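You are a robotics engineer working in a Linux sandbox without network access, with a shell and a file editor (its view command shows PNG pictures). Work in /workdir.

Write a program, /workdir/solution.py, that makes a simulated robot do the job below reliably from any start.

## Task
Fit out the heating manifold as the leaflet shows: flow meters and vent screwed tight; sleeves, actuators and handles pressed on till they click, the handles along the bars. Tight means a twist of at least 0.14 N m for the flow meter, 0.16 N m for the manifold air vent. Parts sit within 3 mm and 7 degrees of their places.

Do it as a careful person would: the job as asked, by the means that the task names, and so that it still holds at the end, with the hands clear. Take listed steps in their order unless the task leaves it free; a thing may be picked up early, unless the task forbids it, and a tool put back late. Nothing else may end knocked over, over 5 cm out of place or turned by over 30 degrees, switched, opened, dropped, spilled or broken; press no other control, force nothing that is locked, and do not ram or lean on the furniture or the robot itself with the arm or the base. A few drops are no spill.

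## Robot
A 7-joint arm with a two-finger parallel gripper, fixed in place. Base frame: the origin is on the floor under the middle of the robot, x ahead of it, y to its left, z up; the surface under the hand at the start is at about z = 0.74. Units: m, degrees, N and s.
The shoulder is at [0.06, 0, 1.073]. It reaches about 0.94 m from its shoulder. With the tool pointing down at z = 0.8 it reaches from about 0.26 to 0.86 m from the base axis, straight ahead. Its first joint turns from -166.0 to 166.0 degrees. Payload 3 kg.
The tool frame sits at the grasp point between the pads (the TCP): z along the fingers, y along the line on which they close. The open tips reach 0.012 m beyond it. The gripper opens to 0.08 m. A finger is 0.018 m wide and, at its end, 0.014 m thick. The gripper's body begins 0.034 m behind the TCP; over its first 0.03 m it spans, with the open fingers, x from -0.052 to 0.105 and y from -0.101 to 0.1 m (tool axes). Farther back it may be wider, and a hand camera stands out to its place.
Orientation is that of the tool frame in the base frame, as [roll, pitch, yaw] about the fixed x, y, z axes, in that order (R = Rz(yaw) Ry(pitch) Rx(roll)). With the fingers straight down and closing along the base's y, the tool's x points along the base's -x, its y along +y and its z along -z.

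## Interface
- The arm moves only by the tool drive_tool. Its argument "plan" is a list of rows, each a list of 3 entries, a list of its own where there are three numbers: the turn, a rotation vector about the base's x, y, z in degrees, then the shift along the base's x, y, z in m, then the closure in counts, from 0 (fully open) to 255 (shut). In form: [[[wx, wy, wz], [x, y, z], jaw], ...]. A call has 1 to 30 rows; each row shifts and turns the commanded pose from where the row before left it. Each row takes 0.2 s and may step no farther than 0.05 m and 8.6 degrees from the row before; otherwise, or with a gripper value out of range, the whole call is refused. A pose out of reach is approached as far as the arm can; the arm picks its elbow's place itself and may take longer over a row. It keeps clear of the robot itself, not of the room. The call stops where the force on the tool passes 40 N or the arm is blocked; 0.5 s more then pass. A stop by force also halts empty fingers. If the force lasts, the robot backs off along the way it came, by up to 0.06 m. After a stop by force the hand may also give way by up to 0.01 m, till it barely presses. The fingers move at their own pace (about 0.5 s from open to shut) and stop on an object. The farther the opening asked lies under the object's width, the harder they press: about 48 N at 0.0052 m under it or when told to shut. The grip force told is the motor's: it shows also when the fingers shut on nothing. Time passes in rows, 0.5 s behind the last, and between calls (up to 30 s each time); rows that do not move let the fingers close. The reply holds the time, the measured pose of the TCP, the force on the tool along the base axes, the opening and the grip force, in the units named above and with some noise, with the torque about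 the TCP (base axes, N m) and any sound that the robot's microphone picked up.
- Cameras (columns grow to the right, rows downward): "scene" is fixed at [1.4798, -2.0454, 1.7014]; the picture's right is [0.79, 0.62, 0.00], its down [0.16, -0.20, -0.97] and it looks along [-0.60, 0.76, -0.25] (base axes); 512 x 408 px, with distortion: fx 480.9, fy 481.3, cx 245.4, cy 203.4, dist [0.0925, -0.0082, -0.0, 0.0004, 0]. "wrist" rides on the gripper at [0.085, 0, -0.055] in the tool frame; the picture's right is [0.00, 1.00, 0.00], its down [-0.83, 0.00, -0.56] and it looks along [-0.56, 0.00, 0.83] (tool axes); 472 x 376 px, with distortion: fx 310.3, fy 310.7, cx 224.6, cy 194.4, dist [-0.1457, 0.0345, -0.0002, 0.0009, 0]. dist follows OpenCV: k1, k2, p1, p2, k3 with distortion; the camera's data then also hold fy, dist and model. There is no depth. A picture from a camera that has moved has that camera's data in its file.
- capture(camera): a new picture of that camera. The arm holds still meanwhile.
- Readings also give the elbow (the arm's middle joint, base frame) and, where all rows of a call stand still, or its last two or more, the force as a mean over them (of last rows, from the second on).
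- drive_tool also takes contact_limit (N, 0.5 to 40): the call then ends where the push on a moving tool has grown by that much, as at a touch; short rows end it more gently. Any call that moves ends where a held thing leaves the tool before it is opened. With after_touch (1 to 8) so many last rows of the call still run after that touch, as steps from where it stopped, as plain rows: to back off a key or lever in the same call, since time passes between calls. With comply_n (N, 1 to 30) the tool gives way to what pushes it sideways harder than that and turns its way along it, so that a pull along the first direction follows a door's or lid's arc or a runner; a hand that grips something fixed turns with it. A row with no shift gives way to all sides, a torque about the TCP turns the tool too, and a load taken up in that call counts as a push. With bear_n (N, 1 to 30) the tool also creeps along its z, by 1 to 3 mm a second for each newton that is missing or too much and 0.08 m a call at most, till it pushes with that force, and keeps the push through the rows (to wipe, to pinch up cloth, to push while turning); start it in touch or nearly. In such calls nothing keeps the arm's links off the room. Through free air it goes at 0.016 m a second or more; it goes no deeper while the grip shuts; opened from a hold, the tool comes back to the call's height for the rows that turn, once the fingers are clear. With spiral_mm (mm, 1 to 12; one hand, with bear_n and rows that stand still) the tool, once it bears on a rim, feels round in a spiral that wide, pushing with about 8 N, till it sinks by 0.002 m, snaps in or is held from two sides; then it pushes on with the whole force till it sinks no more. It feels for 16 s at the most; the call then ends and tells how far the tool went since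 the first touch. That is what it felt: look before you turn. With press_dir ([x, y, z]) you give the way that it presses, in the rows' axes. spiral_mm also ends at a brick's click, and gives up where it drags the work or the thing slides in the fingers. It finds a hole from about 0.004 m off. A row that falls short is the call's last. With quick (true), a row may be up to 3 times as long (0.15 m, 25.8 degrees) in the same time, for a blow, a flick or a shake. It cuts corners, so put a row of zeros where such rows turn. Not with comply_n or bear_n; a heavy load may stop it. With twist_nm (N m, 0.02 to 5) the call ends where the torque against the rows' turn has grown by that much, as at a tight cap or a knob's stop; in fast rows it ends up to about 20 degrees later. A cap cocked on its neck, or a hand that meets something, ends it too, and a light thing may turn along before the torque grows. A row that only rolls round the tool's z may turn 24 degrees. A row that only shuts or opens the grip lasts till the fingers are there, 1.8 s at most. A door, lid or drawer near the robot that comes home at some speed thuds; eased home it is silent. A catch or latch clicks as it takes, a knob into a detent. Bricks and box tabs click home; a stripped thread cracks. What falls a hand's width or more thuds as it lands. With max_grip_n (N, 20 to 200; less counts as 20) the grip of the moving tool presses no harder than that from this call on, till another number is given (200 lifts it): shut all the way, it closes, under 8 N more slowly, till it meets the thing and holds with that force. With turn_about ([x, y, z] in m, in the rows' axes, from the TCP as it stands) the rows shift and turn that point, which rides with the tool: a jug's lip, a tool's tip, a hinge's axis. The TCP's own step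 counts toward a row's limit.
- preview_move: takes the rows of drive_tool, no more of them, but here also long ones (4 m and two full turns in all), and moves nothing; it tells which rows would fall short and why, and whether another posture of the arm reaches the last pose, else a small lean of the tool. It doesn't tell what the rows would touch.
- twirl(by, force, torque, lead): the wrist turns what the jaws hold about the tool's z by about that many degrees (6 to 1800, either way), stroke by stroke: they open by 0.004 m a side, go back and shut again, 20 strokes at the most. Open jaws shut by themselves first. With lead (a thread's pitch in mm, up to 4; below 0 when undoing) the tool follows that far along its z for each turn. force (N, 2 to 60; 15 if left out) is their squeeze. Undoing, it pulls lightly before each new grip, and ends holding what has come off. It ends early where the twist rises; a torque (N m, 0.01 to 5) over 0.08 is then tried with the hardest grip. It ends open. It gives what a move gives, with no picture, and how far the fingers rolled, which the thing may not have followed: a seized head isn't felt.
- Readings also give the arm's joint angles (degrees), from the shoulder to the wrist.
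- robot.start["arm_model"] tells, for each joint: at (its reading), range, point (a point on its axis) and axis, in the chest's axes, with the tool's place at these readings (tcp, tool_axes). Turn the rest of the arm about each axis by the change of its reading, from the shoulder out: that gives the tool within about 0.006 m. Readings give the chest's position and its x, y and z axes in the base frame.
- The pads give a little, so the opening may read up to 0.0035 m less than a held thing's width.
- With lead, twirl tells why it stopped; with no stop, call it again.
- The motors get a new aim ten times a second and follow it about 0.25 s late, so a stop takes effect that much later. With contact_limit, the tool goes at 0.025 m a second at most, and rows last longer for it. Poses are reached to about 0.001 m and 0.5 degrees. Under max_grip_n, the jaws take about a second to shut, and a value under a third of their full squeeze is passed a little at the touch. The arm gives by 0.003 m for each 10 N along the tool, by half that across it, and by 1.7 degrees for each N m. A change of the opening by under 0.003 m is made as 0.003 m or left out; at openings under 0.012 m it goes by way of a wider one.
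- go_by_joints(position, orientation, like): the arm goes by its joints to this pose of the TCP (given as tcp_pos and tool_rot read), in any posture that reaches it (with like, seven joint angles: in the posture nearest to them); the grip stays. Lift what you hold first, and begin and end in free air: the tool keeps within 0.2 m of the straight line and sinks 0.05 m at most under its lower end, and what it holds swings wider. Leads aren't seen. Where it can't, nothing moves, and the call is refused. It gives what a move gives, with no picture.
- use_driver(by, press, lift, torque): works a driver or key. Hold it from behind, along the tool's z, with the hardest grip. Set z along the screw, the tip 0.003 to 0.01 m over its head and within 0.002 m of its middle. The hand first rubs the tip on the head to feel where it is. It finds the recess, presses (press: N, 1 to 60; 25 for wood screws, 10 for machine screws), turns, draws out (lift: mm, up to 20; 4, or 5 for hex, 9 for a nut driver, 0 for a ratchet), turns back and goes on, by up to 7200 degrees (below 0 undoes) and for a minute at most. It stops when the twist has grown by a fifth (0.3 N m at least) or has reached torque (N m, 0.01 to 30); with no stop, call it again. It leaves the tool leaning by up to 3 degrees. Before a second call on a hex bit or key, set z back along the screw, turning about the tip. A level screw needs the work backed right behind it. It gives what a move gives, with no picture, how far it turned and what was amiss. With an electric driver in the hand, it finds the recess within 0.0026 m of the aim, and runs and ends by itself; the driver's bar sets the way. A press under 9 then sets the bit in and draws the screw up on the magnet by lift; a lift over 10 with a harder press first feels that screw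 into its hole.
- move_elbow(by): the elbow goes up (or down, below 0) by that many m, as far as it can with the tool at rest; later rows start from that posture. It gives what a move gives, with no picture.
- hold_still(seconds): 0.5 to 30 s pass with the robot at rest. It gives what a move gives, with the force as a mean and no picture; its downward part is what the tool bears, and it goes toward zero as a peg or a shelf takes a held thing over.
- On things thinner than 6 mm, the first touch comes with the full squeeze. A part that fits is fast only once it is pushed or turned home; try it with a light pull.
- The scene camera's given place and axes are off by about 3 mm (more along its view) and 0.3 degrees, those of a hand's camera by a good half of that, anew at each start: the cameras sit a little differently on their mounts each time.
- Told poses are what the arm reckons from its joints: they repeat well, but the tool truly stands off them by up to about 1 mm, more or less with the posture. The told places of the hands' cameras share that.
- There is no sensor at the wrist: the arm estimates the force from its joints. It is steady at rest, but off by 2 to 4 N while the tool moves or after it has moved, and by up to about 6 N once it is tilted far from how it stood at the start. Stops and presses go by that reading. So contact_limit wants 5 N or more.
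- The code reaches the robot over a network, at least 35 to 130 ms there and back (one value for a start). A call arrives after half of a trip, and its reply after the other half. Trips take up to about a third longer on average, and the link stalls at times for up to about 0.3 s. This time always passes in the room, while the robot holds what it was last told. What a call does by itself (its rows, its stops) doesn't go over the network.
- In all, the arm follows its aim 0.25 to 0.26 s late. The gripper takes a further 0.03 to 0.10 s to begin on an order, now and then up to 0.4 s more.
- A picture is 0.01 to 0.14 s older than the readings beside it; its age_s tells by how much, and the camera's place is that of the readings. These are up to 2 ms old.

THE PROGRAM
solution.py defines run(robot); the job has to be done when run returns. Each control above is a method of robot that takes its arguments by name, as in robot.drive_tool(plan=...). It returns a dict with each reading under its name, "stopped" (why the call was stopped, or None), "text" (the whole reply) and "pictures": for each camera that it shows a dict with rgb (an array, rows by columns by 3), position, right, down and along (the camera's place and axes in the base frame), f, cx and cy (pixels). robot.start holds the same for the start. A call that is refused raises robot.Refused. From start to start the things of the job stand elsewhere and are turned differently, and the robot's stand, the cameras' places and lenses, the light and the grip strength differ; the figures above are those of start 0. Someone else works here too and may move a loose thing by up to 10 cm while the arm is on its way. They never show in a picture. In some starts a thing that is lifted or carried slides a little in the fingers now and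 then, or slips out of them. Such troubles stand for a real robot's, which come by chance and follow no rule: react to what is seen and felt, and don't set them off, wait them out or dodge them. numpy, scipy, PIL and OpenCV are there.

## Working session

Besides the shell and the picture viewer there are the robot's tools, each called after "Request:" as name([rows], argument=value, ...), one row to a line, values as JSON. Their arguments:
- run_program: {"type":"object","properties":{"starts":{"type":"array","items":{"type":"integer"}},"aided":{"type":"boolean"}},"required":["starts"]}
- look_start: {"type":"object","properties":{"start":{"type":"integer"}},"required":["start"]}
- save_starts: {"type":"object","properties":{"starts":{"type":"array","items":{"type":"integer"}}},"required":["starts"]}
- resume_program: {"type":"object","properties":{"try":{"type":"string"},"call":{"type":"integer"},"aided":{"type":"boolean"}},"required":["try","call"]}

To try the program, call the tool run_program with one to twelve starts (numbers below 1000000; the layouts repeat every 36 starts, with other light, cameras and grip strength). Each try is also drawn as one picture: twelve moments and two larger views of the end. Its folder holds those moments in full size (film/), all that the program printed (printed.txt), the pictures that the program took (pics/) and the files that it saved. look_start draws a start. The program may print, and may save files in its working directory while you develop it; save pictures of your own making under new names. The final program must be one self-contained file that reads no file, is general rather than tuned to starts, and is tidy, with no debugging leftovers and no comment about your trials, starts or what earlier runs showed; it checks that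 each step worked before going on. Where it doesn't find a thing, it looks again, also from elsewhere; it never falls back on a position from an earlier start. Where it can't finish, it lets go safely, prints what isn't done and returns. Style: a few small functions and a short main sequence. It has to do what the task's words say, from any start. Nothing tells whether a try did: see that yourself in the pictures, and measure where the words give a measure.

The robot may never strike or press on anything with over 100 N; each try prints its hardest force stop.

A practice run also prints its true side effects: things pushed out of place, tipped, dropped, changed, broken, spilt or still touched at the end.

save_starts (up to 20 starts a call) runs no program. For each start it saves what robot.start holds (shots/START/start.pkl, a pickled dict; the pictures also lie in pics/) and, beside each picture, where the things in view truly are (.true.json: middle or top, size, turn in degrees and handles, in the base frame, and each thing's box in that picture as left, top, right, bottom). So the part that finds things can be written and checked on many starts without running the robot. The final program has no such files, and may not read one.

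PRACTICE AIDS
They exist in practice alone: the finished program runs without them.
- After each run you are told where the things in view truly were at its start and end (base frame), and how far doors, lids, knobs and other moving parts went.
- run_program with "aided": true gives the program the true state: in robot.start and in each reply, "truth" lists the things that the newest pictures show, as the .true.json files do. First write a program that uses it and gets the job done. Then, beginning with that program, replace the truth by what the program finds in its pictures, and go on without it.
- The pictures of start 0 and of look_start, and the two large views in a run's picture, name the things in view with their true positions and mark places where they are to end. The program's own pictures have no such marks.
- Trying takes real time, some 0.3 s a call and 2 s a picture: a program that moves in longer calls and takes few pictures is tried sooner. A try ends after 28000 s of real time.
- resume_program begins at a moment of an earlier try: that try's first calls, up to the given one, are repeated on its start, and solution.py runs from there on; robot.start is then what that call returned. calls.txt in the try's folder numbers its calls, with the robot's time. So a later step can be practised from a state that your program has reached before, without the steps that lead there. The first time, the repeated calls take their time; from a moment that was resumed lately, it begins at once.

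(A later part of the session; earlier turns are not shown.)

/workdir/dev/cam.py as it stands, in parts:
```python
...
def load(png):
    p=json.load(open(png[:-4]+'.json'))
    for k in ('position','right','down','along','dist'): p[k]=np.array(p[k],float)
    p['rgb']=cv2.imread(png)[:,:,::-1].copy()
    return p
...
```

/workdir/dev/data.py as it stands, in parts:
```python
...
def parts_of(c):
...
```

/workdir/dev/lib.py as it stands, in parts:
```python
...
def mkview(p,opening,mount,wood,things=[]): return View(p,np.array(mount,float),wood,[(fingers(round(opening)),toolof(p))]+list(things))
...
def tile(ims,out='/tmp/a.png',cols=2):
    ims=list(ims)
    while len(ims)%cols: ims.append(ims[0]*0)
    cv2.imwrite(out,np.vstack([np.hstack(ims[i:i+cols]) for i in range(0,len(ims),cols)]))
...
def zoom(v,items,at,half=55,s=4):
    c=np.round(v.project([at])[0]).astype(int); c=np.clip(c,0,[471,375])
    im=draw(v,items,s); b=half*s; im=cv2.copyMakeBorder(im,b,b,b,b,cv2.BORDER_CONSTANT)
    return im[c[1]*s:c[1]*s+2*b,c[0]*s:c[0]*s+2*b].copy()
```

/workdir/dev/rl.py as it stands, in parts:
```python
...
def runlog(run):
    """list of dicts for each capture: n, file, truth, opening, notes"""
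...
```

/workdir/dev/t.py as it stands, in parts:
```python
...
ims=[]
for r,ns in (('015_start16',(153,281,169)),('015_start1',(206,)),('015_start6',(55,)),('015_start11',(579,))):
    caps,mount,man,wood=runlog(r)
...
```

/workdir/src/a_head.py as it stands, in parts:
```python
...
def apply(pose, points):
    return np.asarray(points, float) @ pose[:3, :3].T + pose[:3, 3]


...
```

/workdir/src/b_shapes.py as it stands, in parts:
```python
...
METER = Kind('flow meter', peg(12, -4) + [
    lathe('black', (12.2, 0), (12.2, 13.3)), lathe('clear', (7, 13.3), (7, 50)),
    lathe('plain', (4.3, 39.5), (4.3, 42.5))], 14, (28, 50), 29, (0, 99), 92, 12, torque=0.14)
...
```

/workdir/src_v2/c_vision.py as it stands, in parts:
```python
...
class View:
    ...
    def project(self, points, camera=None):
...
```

```bash
cd /workdir && cat src/f_bench.py
```

```text
# ---------------------------------------------------------------- finding

CAMERA = shift(85, 0, -55) @ turn(y=-34.2)      # on the hand; its z is the line of sight
OVERVIEWS = [(-370, -30), (200, 0), (0, -130), (20, 130), (330, -130), (300, 100), (-230, -150), (-200, 60)]
CLOSE_UPS = list(product((0, -150, 150, -300, 300, -450), (-210, -90, 30, 150)))
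LIKELY = 1.35       # the least score of a match that is believed


def vantage(target, yaw, tilt, distance):
    """The tool pose that has the camera look at the target from that far."""
    return stance(target, yaw, tilt) @ turn(y=-34.2) @ shift(z=-distance) @ inv(CAMERA)


class Bench:
    """What is known of the things on the bench, and the looking that keeps it true."""

    def __init__(self, arm):
        self.arm, self.mount, self.wood = arm, np.zeros(6), None
        self.manifold, self.board, self.leaflet = None, None, []
        self.loose, self.fitted, self.refuted = [], [], []
        self.held = None        # a Part whose pose is in the tool's frame

    def things(self, without=()):
        things = [(BODY, self.manifold), (FITTINGS, self.manifold), (self.leaflet, self.manifold), (BOARD, self.board)]
        things += [(part.kind.solids, part.pose) for part in self.loose + self.fitted if part not in without]
        return [thing for thing in things if thing[1] is not None]

    def terrain(self, *without):
        return Terrain(self.things(without), self.manifold)

    def to_do(self):
        """The parts that are still to be fitted, as they are to sit."""
        return [Part(kind, self.manifold @ shift(x, y, kind.level)) for kind, x, y in LEAFLET[len(self.fitted):]]

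    def missing(self):
        """The kinds of the parts that are still needed and have not been found, each as often as it lacks."""
        kinds = [part.kind for part in self.to_do()]
        for part in self.loose:
            kinds.remove(part.kind)
        return kinds

    def level_at(self, point):
        on_board = self.board is not None and np.abs(apply(inv(self.board), point)[:2]).max() < 100
        return BENCH + 18 * on_board

    def look(self, *without):
        picture = self.arm.robot.capture(camera='wrist')['pictures']['wrist']
        if self.manifold is None:
            self.wood = wood_tone(picture)
        hand = [(fingers(round(self.arm.opening)), self.arm.pose)]
        if self.held:
            hand.append((self.held.kind.solids, self.arm.pose @ self.held.pose))
        return View(picture, self.mount, self.wood, hand + self.things(without))

    def vantages(self, target, yaw, tilt, distance):
        """The tool poses within reach that have the camera look at the target, the nearest to that asked for first."""
        terrain = self.terrain()
        for more, swing in product((0, 15), (0, -45, 45, -90, 90, 180)):
            tool = vantage(target, yaw + swing, tilt + more, distance)
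            if terrain.cost(tool, 80)[0] < np.inf:
                yield tool

    def views(self, lookouts):
        """Pictures from those lookouts that the arm gets to, each (point, yaw, tilt, distance) by the manifold."""
        self.arm.spread(80)
        for point, yaw, tilt, distance in lookouts:
            for tool in self.vantages(apply(self.manifold, point), yaw_of(self.manifold) + yaw, tilt, distance):
                try:
                    self.arm.travel(tool)
                except Mishap as trouble:
                    print(f'A lookout is left out: {trouble}')
                else:
                    yield self.look()
                break

    def exposure(self, part, tool):
        """How much of a part the camera would see past the other things, 1 for nearly all."""
        eye, points = place_of(tool @ CAMERA), corners_of(part.kind.head, part.pose)
        hidden = [solid.hides(apply(inv(pose), points), apply(inv(pose), eye), -0.5)
                  for solids, pose in self.things([part]) for solid in solids]
        return min(1.1 - np.any(hidden, axis=0).mean(), 1)

    def inspect(self, part, tool):
        """Correct a part's pose by a close look: from this pose, unless the view from there is blocked."""
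        if self.exposure(part, tool) < 1:
            others = self.vantages(part.middle, yaw_of(tool), -34, 220)
            tool = max([tool, *others], key=lambda tool: self.exposure(part, tool))
        self.arm.travel(tool)
        score, seen = self.identify(self.look(part), part, True)
        note('exposure', self.exposure(part, tool))  #DEV
        if score < LIKELY * max(self.exposure(part, tool), 0.7):
            self.refuted.append(part)
            raise Mishap(f'the {part.kind.name} is not where it was seen')
        part.pose = seen.pose

    def find_manifold(self):
        attitudes = [shift(z=BENCH) @ turn(z=yaw) for yaw in range(0, 360, 5)]
        for side in (25, -15, 55, 5, 80, -45):
            middle = turn(z=side)[:3, 0] * 610 + (SHOULDER[0], 0, BENCH)
            self.arm.travel(vantage(middle, side, -15, 560))
            view = self.look()
            score, pose = scan(view, view.unexplained(), [(BODY + FITTINGS, np.eye(4))], attitudes, middle, 300, 5)[0]
            note('manifold', side, score, pose)  #DEV
            if score > 0.28:
                score, pose = locate(view, FITTINGS, pose, 14, range(-4, 5))
                note('manifold', score, pose)  #DEV
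                if score > 0.3:
                    return pose
        raise Mishap('the manifold is not to be seen')

    def measure_manifold(self):
        self.manifold = self.find_manifold()
        sides = (-20, 0, 0), (-50, 90, 0), (0, 90, -30), (-70, 180, 0), (30, 180, 0)
        views = list(self.views(((x, 0, 92), yaw, tilt, 185) for x, yaw, tilt in sides))
        self.manifold, self.mount = calibrate(views, self.manifold)
        note('measured', self.manifold, self.mount)  #DEV

    def find_board(self, view):
        things = [(kind.solids if kind in self.missing() else HOLE, hole) for kind, hole in HOLES]
        attitudes = [shift(z=BENCH + 18) @ turn(z=yaw) for yaw in range(0, 360, 3)]
        score, pose = scan(view, view.unexplained(), things, attitudes, view.eye, 220, 2.5)[0]
        note('board', score, pose)  #DEV
        if score > 0.2:
            self.board = pose
            view.things.append((BOARD, pose))

    def identify(self, view, part, trusted):
        """(score, part) of the best match near a part, whichever way up it lies; likely ways get a bonus."""
        kind, place = part.kind, part.middle
        fits = [(match(view, kind, attitudes_of(kind, lean, self.level_at(place)), place, 14), kind.clicks and not lean)
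                for lean in kind.leans]
        if trusted:
            fits.append((match(view, kind, [shift(*-place[:2]) @ part.pose], place, 10, 15), True))
        note('identify', kind.name, *['%d:%.2f' % (lean_of(p.pose), s) for (s, p), _ in fits], max(fits, key=lambda fit: fit[0][0] + 0.15 * fit[1])[0][1].pose, truth=kind)  #DEV
        return max(((score + 0.15 * likely, found) for (score, found), likely in fits), key=lambda fit: fit[0])

    def sightings(self, view, kind):
        """Parts of this kind that the colours suggest where nothing is known to be."""
        colours, thing, found = view.unexplained(), [(kind.solids, np.eye(4))], []
        for lean, level in product(kind.leans, (BENCH, BENCH + 18)):
            found += [(score, Part(kind, pose), level) for score, pose in
                      scan(view, colours, thing, attitudes_of(kind, lean, level)[::2], view.eye, 340, 2.5, 5)]
        parts = []
        for score, part, level in sorted(found, key=lambda fit: -fit[0]):
            if score > 0.3 and level == self.level_at(part.middle) and all(p.distance(part.middle) > 3 for p in parts):
                parts.append(part)
        return parts

    def admit(self, view, fits):
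        """Note the likely ones of these (score, part) matches, the best first."""
        for score, part in sorted(fits, key=lambda fit: -fit[0]):
            free = all(other.distance(part.middle) > 5 < part.distance(other.middle) for other in self.loose)
            doubts = sum(other.kind is part.kind and other.distance(part.middle) < 0 for other in self.refuted)
            if score - 0.25 * doubts > LIKELY and free and part.kind in self.missing():
                self.loose.append(part)
                view.things.append((part.kind.solids, part.pose))

    def study(self, view):
        """Note the parts that a view shows: first in the board's holes, then anywhere else."""
        self.leaflet = self.leaflet or find_leaflet(view, self.manifold)
        if self.board is None:
            self.find_board(view)
        if self.board is not None:
            holes = [Part(kind, self.board @ hole) for kind, hole in HOLES if kind in self.missing()]
            self.admit(view, [self.identify(view, part, True) for part in holes])
        self.admit(view, [self.identify(view, part, False)
                          for kind in dict.fromkeys(self.missing()) for part in self.sightings(view, kind)])

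    def on_seat(self, view):
        """The next part, if it shows on its seat, fastened or not."""
        goal = self.to_do()[0]
        fits = [match(view, goal.kind, [shift(*-goal.middle[:2], lift) @ goal.pose], goal.middle, 2)
                for lift in (0, 2.5, 5)]
        note('on seat', goal.kind.name, *['%.2f' % s for s, p in fits])  #DEV
        score, part = max(fits, key=lambda fit: fit[0])
        return part if score > (1.4 if goal.kind in (INSERT, VENT) else 1.1) else None      # bare ports are brass too

    def survey(self):
        """Find every part that is still to be fitted; failing that, start afresh, as the board may have moved."""
        goal = self.to_do()[0]
        lookouts = [((x, y, 0), 180, -34.2, 420) for x, y in OVERVIEWS]
        lookouts += [((x, y, 0), 135, -34.2, 330) for x, y in CLOSE_UPS]
        for _ in range(2):
            self.loose = []
            for view in self.views([(apply(inv(self.manifold), goal.middle), 180, -10, 170)]):
                self.loose += filter(None, [self.on_seat(view)])
            for view in self.views(lookouts):
                self.study(view)
                if not self.missing():
                    return
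            if any(part.kind is goal.kind for part in self.loose):
                return
            self.board, self.refuted = None, []
        raise Mishap(f'no {goal.kind.name} is to be found')
```

```bash
cd /workdir && cat src/g_job.py src/z_dev.py
```

```text
# ---------------------------------------------------------------- handling

IN_HAND, ON_BENCH = (0.4, 0.4, 0.5, 2, 9, 0.3), (1, 1, 5, 500, 500, 20)      # how stiffly a fit keeps to a known pose


def approach(bench, part, seat):
    """Look closely at the part till the grasp planned on it stays the same; gives that grasp and its opening."""
    terrain, before = bench.terrain(part), None
    for _ in range(5):
        cost, tool, opening = plan(terrain, part, seat)
        if tool is None:
            raise Mishap(f'there is no room to take the {part.kind.name}')
        note('plan', part.kind.name, cost, tool, tilt_of(tool), opening)  #DEV
        if before is not None and apart(tool, before) < 12 and lean_of(inv(before) @ tool) < 25:
            return tool, opening
        bench.arm.spread(max(opening, 45))
        bench.inspect(part, shift(z=65) @ tool)
        before = tool
    raise Mishap(f'the {part.kind.name} does not show clearly')


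def take(bench, part, seat):
    """Pick a part up with a hold that suits the way on to the seat."""
    arm, (tool, opening) = bench.arm, approach(bench, part, seat)
    if arm.off(shift(z=65) @ tool) > 15:
        arm.travel(shift(z=65) @ tool)
    arm.spread(opening)
    arm.move(shift(z=65) @ tool, shift(z=45) @ tool)
    arm.steady(shift(z=45) @ tool)
    if arm.feel(tool) > 3:
        raise Mishap(f'something is in the way of the {part.kind.name}')
    held = Part(part.kind, inv(arm.pose) @ part.pose)
    arm.grip()
    if not 0.6 * part.kind.width < arm.opening < opening - 3:
        raise Mishap(f'the jaws missed the {part.kind.name}')
    arm.withdraw(20)
    bench.loose.remove(part)
    bench.held = held if askew(held) else Part(part.kind, squared(held.pose, part.kind))


def squared(pose, kind):
    """A part's pose in the tool's frame once the pads have centred it and set it square."""
    slant = turn(y=heading(pose[2::-2, 2]))
    spin = heading((inv(slant) @ pose)[:, 0])
    spin -= wrap(spin, 90) if kind.period == 180 else 0
    return shift(*apply(pose, kind.middle) * (1, 0, 1)) @ slant @ turn(z=spin) @ shift(*-kind.middle)


def see_held(bench, view, slack):
    """Correct the held part's pose if it has slid between the pads by more than the slack."""
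    held, tool = bench.held, bench.arm.pose
    kind, pose, frame = held.kind, tool @ held.pose, tool @ turn(x=90)
    before = contrast(view, kind.solids, refine(view, kind.solids, pose, frame, (2, 2, 2, 5, 9, 5))[None])[0]
    score, seen = max((locate(view, kind.solids, pose @ turn(z=spin), 12, (slant - 3, slant, slant + 3), frame, IN_HAND)
                       for slant in range(-18, 19, 9) for spin in (0, 30)[:1 + (kind is INSERT)]), key=lambda fit: fit[0])
    slid = max(norm(apply(seen, (0, 0, z)) - apply(pose, (0, 0, z))) for z in (kind.corners[:, 2].min(), 20))
    note('held', score, seen, 'before', before, 'slid', slid, 'lean', lean_of(inv(pose) @ seen), truth=kind)  #DEV
    if slid > slack and score > max(before + slack / 50, 0.35):
        print(f'The {kind.name} has slid by {slid:.0f} mm between the pads.')
        held.pose = squared(inv(tool) @ seen, kind)
        return True
    return False


def carry(bench, seat, slack):
    """Bring the held part over its place and look at it; gives the tool pose there, and whether that is the seat."""
    arm, held, terrain = bench.arm, bench.held, bench.terrain()
    for _ in range(3):
        tool = destination(terrain, held, arm.opening, seat, tilt_of(arm.pose))
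        if tool is None:
            raise Mishap(f'there is no room to put down the {held.kind.name}')
        seated = seat is not None and apart(tool @ held.pose, seat) < 1
        hover = shift(z=40 + seated * held.kind.entry) @ tool
        arm.sweep(*terrain.route(arm.pose, hover, held), step=30)
        if arm.off(hover) > 8:
            arm.travel(hover)
        view = bench.look()
        if askew(held) or not see_held(bench, view, slack):
            manifold = refine(view, FITTINGS, bench.manifold, seat, ON_BENCH) if seated else bench.manifold
            if seated: note('seat', contrast(view, FITTINGS, manifold[None])[0], inv(seat) @ manifold @ inv(bench.manifold) @ seat)  #DEV
            return manifold @ inv(bench.manifold) @ tool, seated
        slack = 3
    raise Mishap(f'the {held.kind.name} does not stay put between the pads')


def touch_down(arm, tool, clearance):
    """Come down to the pose from that far above; gives how much of the way is left at the first touch."""
    above = shift(z=clearance) @ tool
    arm.move(raised(tool, arm.pose[2, 3]), above)
    arm.steady(above)
    return arm.feel(shift(z=-3) @ tool) - 3


def insert(arm, kind, tool):
    """Let the held part down on its seat, feeling round for the way in where it catches."""
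    slack = 7 if kind.torque else 3.5
    gap = touch_down(arm, tool, kind.entry + 7)
    note('gap', gap, place_of(arm.pose) - place_of(tool))  #DEV
    if gap > slack:
        arm.stay(3, bear_n=12, spiral_mm=4, press_dir=[0, 0, -1])
        gap = arm.feel(shift(z=tool[2, 3] - 3 - arm.pose[2, 3]) @ arm.pose) - 3
        note('gap', gap, place_of(arm.pose) - place_of(tool))  #DEV
    if not arm.clicked and (gap > slack + 1 or apart(arm.pose, tool) > 7 or arm.opening < 3):
        raise Mishap(f'the {kind.name} does not go in')


def press(arm, kind):
    """Push the held part home till it clicks."""
    for _ in range(2):
        if not arm.clicked:
            arm.stay(14, bear_n=30, press_dir=[0, 0, -1])
    if not arm.clicked:
        arm.follow(between(arm.pose, shift(z=-6) @ arm.pose, 0.5))
    if not arm.clicked:
        raise Mishap(f'the {kind.name} does not click')


def screw(arm, kind, seat):
    """Twirl the part that stands in its port till it is tight."""
    tool = stance(apply(seat, (0, 0, kind.grip + 5)), yaw_of(seat) + 180)
    if arm.off(tool) > 12:
        arm.travel(shift(z=45) @ tool)
    arm.feel(tool)
    for reserve in (1.45, 1.45, 1.3, 1.3, 1.2, 1.2, 1.1):     # the pads may slip before they reach the higher ones
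        arm.steady(shift(*(tool - arm.pose)[:2, 3]) @ arm.pose)
        stopped = arm.call('twirl', by=900, force=20, torque=reserve * kind.torque, lead=1.5)
        arm.spread(kind.width + 11)
        note('twirl', stopped, arm.pose)  #DEV
        if stopped and 'torque asked' in stopped:
            return
    raise Mishap(f'the {kind.name} does not come tight')


def deliver(bench, seat):
    """Bring the held part on to its seat, or else down on the bench; gives whether it is on the seat."""
    arm, kind = bench.arm, bench.held.kind
    for place, slack in ((seat, 3), (seat, 0), (None, 3), (None, 3)):
        try:
            arm.clicked = False
            tool, seated = carry(bench, place, slack)
            if seated:
                insert(arm, kind, tool)
                if kind.clicks:
                    press(arm, kind)
            elif touch_down(arm, tool, 20) > 15:
                raise Mishap(f'something is under the {kind.name}')
            return seated
        except Mishap as trouble:
            if arm.opening < 3:
                raise
            print(f'Trying again, as {trouble}.')
            note('RETRY', trouble)  #DEV
            arm.withdraw(45)
    raise Mishap(f'the {kind.name} cannot be put down')


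def put(bench, seat):
    """Fit the held part and check it, or else leave it on the bench to be taken anew."""
    arm, seated = bench.arm, deliver(bench, seat)
    part, bench.held = Part(bench.held.kind, arm.pose @ bench.held.pose), None
    kind = part.kind
    arm.release()
    if not seated:
        bench.loose.append(part.settled())
        return arm.withdraw(65)
    if kind.torque:
        screw(arm, kind, seat)
    arm.move(shift(z=25) @ arm.pose)
    arm.spread(80)
    arm.move(shift(z=45) @ arm.pose)
    if not (kind.clicks or kind.torque):
        if abs(tilt_of(arm.pose)) > 15:
            arm.travel(stance(apply(seat, (0, 0, 85)), yaw_of(seat) + 180))
        if not bench.on_seat(bench.look()):
            raise Mishap(f'the {kind.name} is not on its seat')
    bench.fitted.append(Part(kind, shift(*place_of(seat)) @ turn(z=heading(part.pose[:, 0]))))


# ---------------------------------------------------------------- the job

def awkward(bench):
    """A loose part to bring forward now, as the arm could not get at it over the fitted manifold."""
    later = [(part.kind.solids, part.pose) for part in bench.to_do()]
    for part in bench.loose:
        if part.kind.clicks and part.kind is not bench.to_do()[0].kind and not part.handy:
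            terrain = Terrain(bench.things([part]) + later, bench.manifold)
            part.handy = terrain.cheapest(grasps(terrain, part, (0, -10)))[0] < SKEWED
            if not part.handy and plan(bench.terrain(part), part, None)[0] < np.inf:
                return part
    return None


def choose(bench):
    """The part to move next and its seat, or None for the bench."""
    goal = bench.to_do()[0]
    parts = [part for part in bench.loose if part.kind is goal.kind]
    parts = [part for part in parts if apart(part.pose, goal.pose) < 10] or parts
    if not parts:
        raise Mishap(f'no {goal.kind.name} is to be seen')
    early = awkward(bench)
    if early:
        return early, None
    costs = [plan(bench.terrain(part), part, goal.pose)[0] for part in parts]
    if min(costs) < np.inf:
        return parts[np.argmin(costs)], goal.pose
    for other, part in sorted(product(bench.loose, parts), key=lambda pair: pair[0].distance(pair[1].middle)):
        if 0 < other.distance(part.middle) < 130 and plan(bench.terrain(other), other, None)[0] < np.inf:
            return other, None
    raise Mishap(f'there is no room to take the {goal.kind.name}')


def free_hand(bench):
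    """Let go of anything between the fingers, no higher than over what it stands on, and go up."""
    arm = bench.arm
    if bench.held and arm.opening > 3:
        arm.feel(shift(z=BENCH + 12 - arm.pose[2, 3]) @ arm.pose)
    bench.held = None
    arm.release()
    arm.follow(between(arm.pose, raised(arm.pose, CRUISE), 20))


def fit_out(bench):
    """Move part after part till the leaflet's steps are done, looking afresh after each mishap."""
    stalled = 0
    while bench.to_do() and stalled < 16:
        done = len(bench.fitted)
        try:
            part, seat = choose(bench)
            take(bench, part, seat)
            put(bench, seat)
        except Mishap as trouble:
            print(f'Looking again, as {trouble}.')
            note('MISHAP', trouble)  #DEV
            stalled += 1
            free_hand(bench)
            bench.survey()
        stalled = 0 if len(bench.fitted) > done else stalled + 1


def run(robot):
    bench = Bench(Arm(robot))
    try:
        bench.measure_manifold()
        bench.survey()
        fit_out(bench)
    except Mishap as trouble:
        print(f'Stopped, as {trouble}.')
    free_hand(bench)
    left = [kind.name for kind, _, _ in LEAFLET[len(bench.fitted):]]
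    print('Not fitted: ' + ', '.join(left) if left else 'The manifold is fitted out.')


# ---- development logging
import json as _json, time as _time
_LOG = open('log.txt', 'w'); _STATE = {'truth': [], 'n': 0, 'pic': 0, 'clock': 0}
_LIMIT = 5
_NAMES = {'valve insert': 'valve insert', 'flow meter': 'flow meter', 'air vent': 'air vent', 'sleeve': 'sleeve', 'actuator': 'actuator',
          'red thermometer': 'red thermometer', 'blue thermometer': 'blue thermometer', 'red handle': 'red butterfly', 'blue handle': 'blue butterfly'}
def _fmt(x):
    if isinstance(x, np.ndarray) and x.shape == (4, 4):
        if lean_of(x) < 12: return '<%.1f %.1f %.1f y%.1f l%.1f>' % (*x[:3, 3], yaw_of(x), lean_of(x))
        return '<%.1f %.1f %.1f y%.1f l%.0f>' % (*x[:3, 3], yaw_of(x), lean_of(x))
    if isinstance(x, np.ndarray): return str(np.round(x, 2).tolist())
    if isinstance(x, (float, np.floating)): return '%.2f' % x
    return str(x)
def note(*a, truth=None):
    s = ' '.join(_fmt(x) for x in a)
    if truth is not None and _STATE['truth'] and _STATE.get('fresh'):
        poses = [x for x in a if isinstance(x, np.ndarray) and x.shape == (4, 4) and x[2, 3] > 600]
        ts = [t for t in _STATE['truth'] if _NAMES[truth.name] in t['name']]
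        if poses and ts:
            c = corners_of(truth.solids, np.eye(4))[:, 2]; mid = apply(poses[0], (0, 0, (c.min() + c.max()) / 2))
            t = min(ts, key=lambda t: norm(np.array(t['centre']) * 1000 - mid))
            s += ' | err %s yaw %s tilt %s' % (np.round(mid - np.array(t['centre']) * 1000, 1).tolist(), t['yaw'], t['tilt'])
    _LOG.write('# ' + s + '\n'); _LOG.flush()
    if a[0] == 'MISHAP':
        _STATE['mishaps'] = _STATE.get('mishaps', 0) + 1
        if _STATE['mishaps'] > _LIMIT: raise RuntimeError('too many mishaps')
class _Proxy:
    def __init__(s, r): s._r = r; s.start = r.start; s.Refused = r.Refused
    def __getattr__(s, name):
        def f(**kw):
            _STATE['n'] += 1
            try: r = getattr(s._r, name)(**kw)
            except s.Refused as e: _LOG.write('%d %s REFUSED %s\n' % (_STATE['n'], name, e)); raise
            _STATE['fresh'] = name == 'capture'
            k = {a: (len(b) if a == 'plan' else b) for a, b in kw.items()}
            if name == 'capture':
                _STATE['truth'] = r.get('truth') or []
                _LOG.write('%d capture\n' % _STATE['n'])
                if _STATE['truth']: _LOG.write('T %s\n' % _json.dumps(_STATE['truth']))
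            else:
                _STATE['clock'] = r.get('clock')
                skip = ('chest', 'elbow', 'joints allow', 'tcp_pos', 'tool_rot', 'clock', 'wrist_torque', 'stops so far')
                _LOG.write('%d %s %s t=%s p=%s r=%s %s\n' % (_STATE['n'], name, k, r.get('clock'), np.round(np.array(r['tcp_pos']) * 1000, 1).tolist(), r['tool_rot'],
                           ' | '.join(l for l in r['text'].split('\n') if not l.startswith(skip))))
            _LOG.flush()
            return r
        return f
_run = run
def run(robot):
    t = _time.time()
    try: _run(_Proxy(robot))
    except Exception:
        import traceback; traceback.print_exc(); _LOG.write(traceback.format_exc())
    print('real %.0f s' % (_time.time() - t)); _LOG.close()
```

```bash
cd /workdir && cat dev/lib.py dev/rl.py dev/ed.py dev/lg.sh dev/tid.py; ls; ls tries 2>/dev/null | tail -20; nproc
```

```text
import sys,glob,json,time
sys.path.insert(0,'/workdir/dev')
from cam import load,sheet
import cam
for f in sorted(glob.glob('/workdir/src/[a-y]_*.py')): exec(compile(open(f).read(),f,'exec'))
LOG=[]
def note(*a,**k): LOG.append(a)
np.set_printoptions(precision=2,suppress=True,linewidth=200)
inverse=inv
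CAMT=np.eye(4); CAMT[:3]=np.transpose([[0,1,0],[-0.8271,0,-0.5621],[-0.5621,0,0.8271],[85,0,-55]])
def toolof(p):
    t=np.eye(4); t[:3]=np.transpose([p['right'],p['down'],p['along'],p['position']*1000]); return t@inv(CAMT)
def mkview(p,opening,mount,wood,things=[]): return View(p,np.array(mount,float),wood,[(fingers(round(opening)),toolof(p))]+list(things))
def draw(view,items,s=2):
    im=cv2.resize(view.lens['rgb'][:,:,::-1],None,fx=s,fy=s,interpolation=cv2.INTER_CUBIC)
    for solids,pose in items:
        try: pts,_=view.edges(solids,pose)
        except Mishap: continue
        for u,v in (view.project(apply(pose,pts))+0.5)*s-0.5: cv2.circle(im,(int(round(u)),int(round(v))),0 if s<2 else 1,(0,255,0),-1)
    return im
def tile(ims,out='/tmp/a.png',cols=2):
    ims=list(ims)
    while len(ims)%cols: ims.append(ims[0]*0)
    cv2.imwrite(out,np.vstack([np.hstack(ims[i:i+cols]) for i in range(0,len(ims),cols)]))
def cmap(v):
    c=v.colours; im=c['red'][...,None]*[0,0,255]+c['blue'][...,None]*[255,60,0]+c['brass'][...,None]*[0,200,200]+c['white'][...,None]*[200,200,200]+c['black'][...,None]*[0,90,0]
    return np.uint8(np.clip(im,0,255))
def zoom(v,items,at,half=55,s=4):
    c=np.round(v.project([at])[0]).astype(int); c=np.clip(c,0,[471,375])
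    im=draw(v,items,s); b=half*s; im=cv2.copyMakeBorder(im,b,b,b,b,cv2.BORDER_CONSTANT)
    return im[c[1]*s:c[1]*s+2*b,c[0]*s:c[0]*s+2*b].copy()
from lib import *
import re,os
def runlog(run):
    """list of dicts for each capture: n, file, truth, opening, notes"""
    d=f'/workdir/runs/{run}'; fs=sorted(glob.glob(d+'/pics/*wrist.png'))[1:]; caps=[]; o=80; mount=[0]*6
    for l in open(d+'/log.txt'):
        m=re.search(r'opening: ([\d.]+)',l)
        if m: o=float(m.group(1))*1000
        if re.match(r'\d+ capture',l): caps.append(dict(n=int(l.split()[0]),file=fs[len(caps)] if len(caps)<len(fs) else None,opening=o,notes=[],truth=[]))
        elif l.startswith('T '): caps[-1]['truth']=json.loads(l[2:])
        elif l.startswith('# ') and caps:
            caps[-1]['notes'].append(l[2:].strip())
            if l.startswith('# measured'):
                mount=json.loads(l[l.index('['):]); m=re.search(r'<(\S+) (\S+) (\S+) y(\S+)',l); x,y,z,a=map(float,m.groups()); man=shift(x,y,z)@turn(z=a)
    return caps,mount,man,wood_tone(load(fs[0]))
def sub(p,*pairs):
    p='/workdir/src/'+p; s=open(p).read()
    for a,b in zip(pairs[::2],pairs[1::2]):
        assert s.count(a)==1,(p,a,s.count(a)); s=s.replace(a,b)
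    open(p,'w').write(s)
def cut(p,a,b,new):
    p='/workdir/src/'+p; s=open(p).read(); i=s.index(a); j=s.index(b,i) if b else len(s); open(p,'w').write(s[:i]+new+s[j:])
#!/bin/bash
# usage: lg.sh RUNGLOB [pattern]
f=$(ls -d /workdir/runs/$1 /workdir/runs/$1* 2>/dev/null | head -1)/log.txt; [ -d /workdir/runs/$1 ] && f=/workdir/runs/$1/log.txt
grep -v '^T ' $f | sed -e 's/ | joint angles.*\]//' -e 's/wrist_force/F/; s/grasp_force/G/; s/opening/o/; s/drive_tool/dr/' | cut -c1-${W:-200}
# close-up identification: fallen and upright parts, all rests
from data import *
import pickle,random
class A: pass
b=Bench(A()); rng=np.random.default_rng(1)
F=pickle.load(open('/tmp/fallen.pkl','rb')); F=[o for o in F if o['d']<260]
import collections; cnt=collections.Counter()
for o in F[int(sys.argv[1])::2]:
    k=KINDS[o['t']['name']]; lean=min(k.leans,key=lambda l:abs(l-o['t']['tilt']))
    cnt[k.name[-5:],lean]+=1
    if cnt[k.name[-5:],lean]>3: continue
    v=mkview(load(o['file']),o['opening'],o['mount'],o['wood']); c=np.array(o['t']['centre'])*1000
    t0=time.time(); s,p=b.identify(v,Part(k,shift(*c-k.middle+np.r_[rng.uniform(-5,5,2),0])),False)
    ax=p.pose[:3,2]; dy=wrap(heading(ax)-o['t']['yaw']-90,180) if lean%180 and lean!=43 else 0
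    print(o['run'][-2:],o['n'],k.name,lean,'uv',o['uv'].round(),*LOG[-1][2:-1],'c/e',np.round(getattr(p,'scores',0),2),'err',(p.middle-c)[:2].round(1),'%.0f'%dy,'OK' if abs(lean_of(p.pose)-lean)<3 and s>LIKELY else 'BAD','%.1fs'%(time.time()-t0),flush=True)
dev
pics
runs
shots
solution.py
src
src_v1
src_v2
start0
2
```

```bash
cd /workdir && cat dev/data.py | head -40; W=170 dev/lg.sh 015_start16 | grep -n -E "^# (identify flow|MISHAP|exposure|plan flow|RETRY)" | head -70; cat runs/015_start16/printed.txt | head -20
```

```text
from rl import *
from tplan import KINDS
RUNS=['010_start0']+['011_start%d'%s for s in (2,3,4,5,7,10,11,12)]
def parts_of(c):
    out=[]
    for t in c['truth']:
        if t['name'] in KINDS and t['tilt']<3:
            k=KINDS[t['name']]; z=corners_of(k.solids,np.eye(4))[:,2]; cz=t['centre'][2]*1000-(z.min()+z.max())/2
            lv=[l for l in (740,758,740+k.level) if abs(l-cz)<1.6]
            out.append((k,shift(t['centre'][0]*1000,t['centre'][1]*1000,lv[0] if lv else cz)@turn(z=t['yaw']),bool(lv)))
    return out
35:# identify flow meter 0:0.70 98:-0.08 0:0.67 <208.4 663.2 758.0 y-17.7 l0.0> | err [1.4, -1.8, 0.0] yaw -17.0 tilt 0
36:# identify flow meter 0:1.19 98:-0.12 0:1.18 <273.8 643.3 758.0 y-18.9 l0.0> | err [1.8, -1.7, 0.0] yaw -17.0 tilt 0
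37:# identify flow meter 0:0.50 98:0.90 0:1.47 <339.5 623.0 758.0 y-19.0 l0.0> | err [2.5, -2.0, 0.0] yaw -17.0 tilt 0
41:# identify flow meter 0:0.91 98:0.64 <69.3 348.1 752.0 y0.2 l0.0> | err [-137.7, -316.9, -6.0] yaw -17.0 tilt 0
42:# identify flow meter 0:0.32 99:-0.45 <99.6 342.0 752.0 y-1.3 l0.0> | err [-107.4, -323.0, -6.0] yaw -17.0 tilt 0
43:# identify flow meter 0:0.65 98:0.85 <17.5 947.9 754.7 y-131.6 l99> | err [-175.5, 270.5, -25.2] yaw -17.0 tilt 0
44:# identify flow meter 0:0.30 99:0.60 <67.5 350.7 754.7 y-35.6 l99> | err [-128.6, -299.0, -25.2] yaw -17.0 tilt 0
45:# identify flow meter 0:0.74 99:0.55 <94.9 335.2 752.0 y-1.8 l0.0> | err [-112.1, -329.8, -6.0] yaw -17.0 tilt 0
46:# identify flow meter 0:-0.21 98:0.53 <-5.6 855.0 754.7 y135.7 l99> | err [-225.7, 176.6, -25.2] yaw -17.0 tilt 0
47:# identify flow meter 0:0.71 98:0.80 <25.7 957.1 754.7 y-148.4 l99> | err [-171.4, 276.1, -25.2] yaw -17.0 tilt 0
48:# identify flow meter 0:0.90 98:0.81 <25.0 946.5 752.0 y-0.4 l0.0> | err [-182.0, 281.5, -6.0] yaw -17.0 tilt 0
49:# identify flow meter 0:0.00 99:0.00 <-56.5 862.7 752.0 y-0.0 l0.0> | err [-263.5, 197.7, -6.0] yaw -17.0 tilt 0
64:# identify flow meter 0:0.00 99:0.00 0:0.00 <205.3 655.7 758.0 y-18.0 l0.0> | err [-1.7, -9.3, 0.0] yaw -17.0 tilt 0
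65:# identify flow meter 0:0.00 99:0.00 0:0.00 <270.0 634.7 758.0 y-18.0 l0.0> | err [-2.0, -10.3, 0.0] yaw -17.0 tilt 0
66:# identify flow meter 0:0.00 99:0.00 0:0.00 <334.7 613.6 758.0 y-18.0 l0.0> | err [62.7, -31.4, 0.0] yaw -17.0 tilt 0
67:# identify flow meter 0:1.04 98:0.72 <317.6 113.4 752.0 y2.8 l0.0> | err [45.6, -531.6, -6.0] yaw -17.0 tilt 0
68:# identify flow meter 0:-0.14 99:-0.41 <286.2 157.7 752.0 y1.0 l0.0> | err [14.2, -487.3, -6.0] yaw -17.0 tilt 0
69:# identify flow meter 0:0.65 98:0.58 <304.4 125.8 752.0 y0.2 l0.0> | err [32.4, -519.2, -6.0] yaw -17.0 tilt 0
70:# identify flow meter 0:1.05 99:0.84 <317.5 113.4 752.0 y2.4 l0.0> | err [45.5, -531.6, -6.0] yaw -17.0 tilt 0
90:# identify flow meter 0:0.00 99:0.00 0:0.00 <205.3 655.7 758.0 y-18.0 l0.0> | err [-1.7, -9.3, 0.0] yaw -17.0 tilt 0
91:# identify flow meter 0:0.00 99:0.00 0:0.00 <271.5 636.2 758.0 y-18.0 l0.0> | err [-0.5, -8.8, 0.0] yaw -17.0 tilt 0
92:# identify flow meter 0:0.00 99:2.10 0:0.00 <346.2 616.3 772.7 y76.4 l99> | err [-9.0, -4.3, -7.2] yaw -17.0 tilt 0
93:# identify flow meter 0:0.72 98:0.75 <177.5 54.1 754.7 y-69.3 l99> | err [-141.9, -564.2, -25.2] yaw -17.0 tilt 0
94:# identify flow meter 0:1.00 98:0.74 <534.9 412.6 752.0 y11.2 l0.0> | err [197.9, -212.4, -6.0] yaw -17.0 tilt 0
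95:# identify flow meter 0:1.01 99:0.93 <456.8 489.5 752.0 y-6.6 l0.0> | err [119.8, -135.5, -6.0] yaw -17.0 tilt 0
96:# identify flow meter 0:1.07 98:0.01 <457.1 489.9 752.0 y8.8 l0.0> | err [120.1, -135.1, -6.0] yaw -17.0 tilt 0
97:# identify flow meter 0:1.01 99:0.70 <534.7 412.6 752.0 y-12.4 l0.0> | err [197.7, -212.4, -6.0] yaw -17.0 tilt 0
98:# identify flow meter 0:0.83 99:-0.69 <183.3 51.0 752.0 y0.1 l0.0> | err [-153.7, -574.0, -6.0] yaw -17.0 tilt 0
99:# identify flow meter 0:0.62 98:0.50 <241.5 182.0 752.0 y1.6 l0.0> | err [-95.5, -443.0, -6.0] yaw -17.0 tilt 0
100:# identify flow meter 0:0.40 98:0.53 <188.5 218.9 754.7 y-73.0 l99> | err [-130.6, -400.6, -25.2] yaw -17.0 tilt 0
104:# identify flow meter 0:0.00 99:0.00 0:0.00 <205.3 655.7 758.0 y-18.0 l0.0> | err [-1.7, -9.3, 0.0] yaw -17.0 tilt 0
105:# identify flow meter 0:0.00 99:0.00 0:0.00 <270.0 634.7 758.0 y-18.0 l0.0> | err [-2.0, -10.3, 0.0] yaw -17.0 tilt 0
106:# identify flow meter 0:0.00 99:0.00 0:0.00 <340.7 613.6 758.0 y-18.0 l0.0> | err [3.7, -11.4, 0.0] yaw -17.0 tilt 0
107:# identify flow meter 0:0.55 99:0.40 <368.2 554.7 752.0 y-0.0 l0.0> | err [31.2, -70.3, -6.0] yaw -17.0 tilt 0
111:# identify flow meter 0:0.00 99:0.00 0:0.00 <205.3 655.7 758.0 y-18.0 l0.0> | err [-1.7, -9.3, 0.0] yaw -17.0 tilt 0
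112:# identify flow meter 0:0.00 99:0.00 0:0.00 <270.0 634.7 758.0 y-18.0 l0.0> | err [-2.0, -10.3, 0.0] yaw -17.0 tilt 0
113:# identify flow meter 0:0.00 99:0.00 0:0.00 <334.7 613.6 758.0 y-18.0 l0.0> | err [62.7, -31.4, 0.0] yaw -17.0 tilt 0
114:# identify flow meter 0:0.67 98:-0.16 <318.4 22.3 752.0 y0.9 l0.0> | err [46.4, -622.7, -6.0] yaw -17.0 tilt 0
115:# identify flow meter 0:0.66 99:0.51 <318.3 22.3 752.0 y-0.7 l0.0> | err [46.3, -622.7, -6.0] yaw -17.0 tilt 0
116:# identify flow meter 0:0.60 98:0.65 <332.5 30.6 754.7 y173.8 l99> | err [58.5, -633.1, -25.2] yaw -17.0 tilt 0
117:# identify flow meter 0:0.52 98:0.48 <410.0 12.3 752.0 y-0.2 l0.0> | err [138.0, -632.7, -6.0] yaw -17.0 tilt 0
118:# identify flow meter 0:0.73 98:0.44 <440.6 -17.7 752.0 y7.6 l0.0> | err [168.6, -662.7, -6.0] yaw -17.0 tilt 0
119:# identify flow meter 0:0.59 98:-0.22 <305.3 18.1 752.0 y1.1 l0.0> | err [33.3, -626.9, -6.0] yaw -17.0 tilt 0
120:# identify flow meter 0:0.49 98:-0.20 <338.6 20.0 752.0 y-0.3 l0.0> | err [66.6, -625.0, -6.0] yaw -17.0 tilt 0
125:# identify flow meter 0:0.00 99:0.00 0:0.00 <205.3 655.7 758.0 y-18.0 l0.0> | err [-1.7, -9.3, 0.0] yaw -17.0 tilt 0
126:# identify flow meter 0:0.00 99:0.00 0:0.00 <270.0 634.7 758.0 y-18.0 l0.0> | err [-2.0, -10.3, 0.0] yaw -17.0 tilt 0
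127:# identify flow meter 0:0.00 99:0.00 0:0.00 <334.7 613.6 758.0 y-18.0 l0.0> | err [62.7, -31.4, 0.0] yaw -17.0 tilt 0
132:# identify flow meter 0:1.12 99:0.22 0:1.13 <208.8 663.4 758.0 y-9.4 l0.0> | err [1.8, -1.6, -0.0] yaw -17.0 tilt 0
133:# identify flow meter 0:1.20 99:-0.14 0:1.21 <274.2 643.5 758.0 y-12.0 l0.0> | err [2.2, -1.5, 0.0] yaw -17.0 tilt 0
134:# identify flow meter 0:1.17 99:0.65 0:1.14 <339.4 623.4 758.0 y-10.1 l0.0> | err [2.4, -1.6, -0.0] yaw -17.0 tilt 0
135:# identify flow meter 0:0.48 99:0.60 <-36.6 237.3 754.7 y-11.5 l99> | err [-239.8, -409.3, -25.2] yaw -17.0 tilt 0
136:# identify flow meter 0:0.74 98:0.59 <443.3 494.1 752.0 y-18.7 l0.0> | err [106.3, -130.9, -6.0] yaw -17.0 tilt 0
137:# identify flow meter 0:1.03 98:0.43 <452.9 494.1 752.0 y-12.7 l0.0> | err [115.9, -130.9, -6.0] yaw -17.0 tilt 0
138:# identify flow meter 0:0.75 99:0.56 <107.0 305.7 752.0 y-14.0 l0.0> | err [-100.0, -359.3, -6.0] yaw -17.0 tilt 0
139:# identify flow meter 0:0.90 99:0.64 <354.3 596.3 758.0 y-1.1 l0.0> | err [17.3, -28.7, 0.0] yaw -17.0 tilt 0
140:# identify flow meter 0:0.68 98:0.00 <-42.3 250.0 752.0 y-3.8 l0.0> | err [-249.3, -415.0, -6.0] yaw -17.0 tilt 0
141:# identify flow meter 0:1.04 98:0.57 <208.5 657.5 758.0 y-17.9 l0.0> | err [1.5, -7.5, -0.0] yaw -17.0 tilt 0
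142:# identify flow meter 0:1.13 98:0.69 <348.8 605.6 758.0 y-21.9 l0.0> | err [11.8, -19.4, -0.0] yaw -17.0 tilt 0
146:# identify flow meter 0:1.47 99:-0.30 0:1.48 <207.7 663.3 758.0 y-24.1 l0.0> | err [0.7, -1.7, 0.0] yaw -17.0 tilt 0
147:# identify flow meter 0:1.77 98:-0.14 0:1.77 <272.7 643.3 758.0 y-17.8 l0.0> | err [0.7, -1.7, -0.0] yaw -17.0 tilt 0
148:# identify flow meter 0:1.54 98:0.76 0:1.53 <338.8 622.8 758.0 y-16.5 l0.0> | err [1.8, -2.2, 0.0] yaw -17.0 tilt 0
154:# exposure 1
179:# exposure 1
208:# exposure 1
231:# plan flow meter 2.87 <207.7 663.3 787.0 y124.9 l180> 0.00 32
235:# identify flow meter 0:1.87 98:-0.72 0:1.85 <207.8 663.8 758.0 y-16.9 l0.0> | err [0.8, -1.2, -0.0] yaw -17.0 tilt 0
236:# exposure 1
237:# plan flow meter 4.91 <207.8 663.8 787.0 y124.9 l180> 0.00 32
262:# plan flow meter 3.01 <274.2 643.5 787.0 y114.9 l180> 0.00 32
266:# identify flow meter 0:1.75 98:-0.52 0:1.74 <272.8 643.9 758.0 y-4.9 l0.0> | err [0.8, -1.1, -0.0] yaw -17.0 tilt 0
Looking again, as the flow meter is not where it was seen.
Looking again, as the red handle is not where it was seen.
Looking again, as the flow meter is not where it was seen.
Looking again, as the flow meter is not where it was seen.
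Looking again, as the flow meter is not where it was seen.
Looking again, as the flow meter is not where it was seen.
Traceback (most recent call last):
  File "solution.py", line 1256, in fit_out
    take(bench, part, seat)
    ~~~~^^^^^^^^^^^^^^^^^^^
  File "solution.py", line 1051, in take
    arm, (tool, opening) = bench.arm, approach(bench, part, seat)
                                      ~~~~~~~~^^^^^^^^^^^^^^^^^^^
  File "solution.py", line 1044, in approach
    bench.inspect(part, shift(z=65) @ tool)
    ~~~~~~~~~~~~~^^^^^^^^^^^^^^^^^^^^^^^^^^
  File "solution.py", line 924, in inspect
    raise Mishap(f'the {part.kind.name} is not where it was seen')
<run_path>.Mishap: the flow meter is not where it was seen
```

```bash
cd /workdir && ls runs | tr '\n' ' '; cat > dev/tm.py <<'E'
from data import *
import random
ims=[]
for run in ['015_start16','015_start1','015_start6','015_start11','014_start0','014_start4']:
    caps,mount,man,wood=runlog(run); out=[]
    for c in caps:
        if not c['file'] or not c['truth']: continue
        ms=[(k,p) for k,p,ok in parts_of(c) if k is METER and ok and p[2,3]<770]
        if not ms: continue
        v=mkview(load(c['file']),c['opening'],mount,wood)
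        for k,p in ms:
            mid=apply(p,(0,0,25)); uv=v.project([mid])[0]; d=norm(v.eye-mid)
            if 30<uv[0]<440 and 30<uv[1]<300: out.append((np.degrees(np.arccos((v.eye-mid)[2]/d)),d,c['n'],v,p))
    out.sort(key=lambda o:o[0]); sel=[out[int(i)] for i in np.linspace(0,len(out)-1,7)]
    for ang,d,n,v,p in sel:
        half=int(40*310/d); s=max(1,round(200/(2*half)))
        im=cv2.resize(zoom(v,[],apply(p,(0,0,20)),half,s),(200,200),interpolation=cv2.INTER_CUBIC)
        cv2.putText(im,'%s %d a%.0f d%.0f'%(run[-2:],n,ang,d),(2,12),0,0.42,(0,255,0),1); ims.append(im)
tile(ims,cols=7)
E
cd dev && python3 tm.py
```

```text
002_start1 003_start15 004_start15 005_start15 006_start15 007_start0 007_start1 007_start11 007_start13 007_start16 007_start3 007_start5 007_start6 007_start7 007_start8 008_start15 009_start0 010_start0 011_start10 011_start11 011_start12 011_start2 011_start3 011_start4 011_start5 011_start7 012_start36 012_start41 012_start46 012_start47 013_start16 014_start0 014_start1 014_start16 014_start4 015_start1 015_start11 015_start16 015_start6 
```

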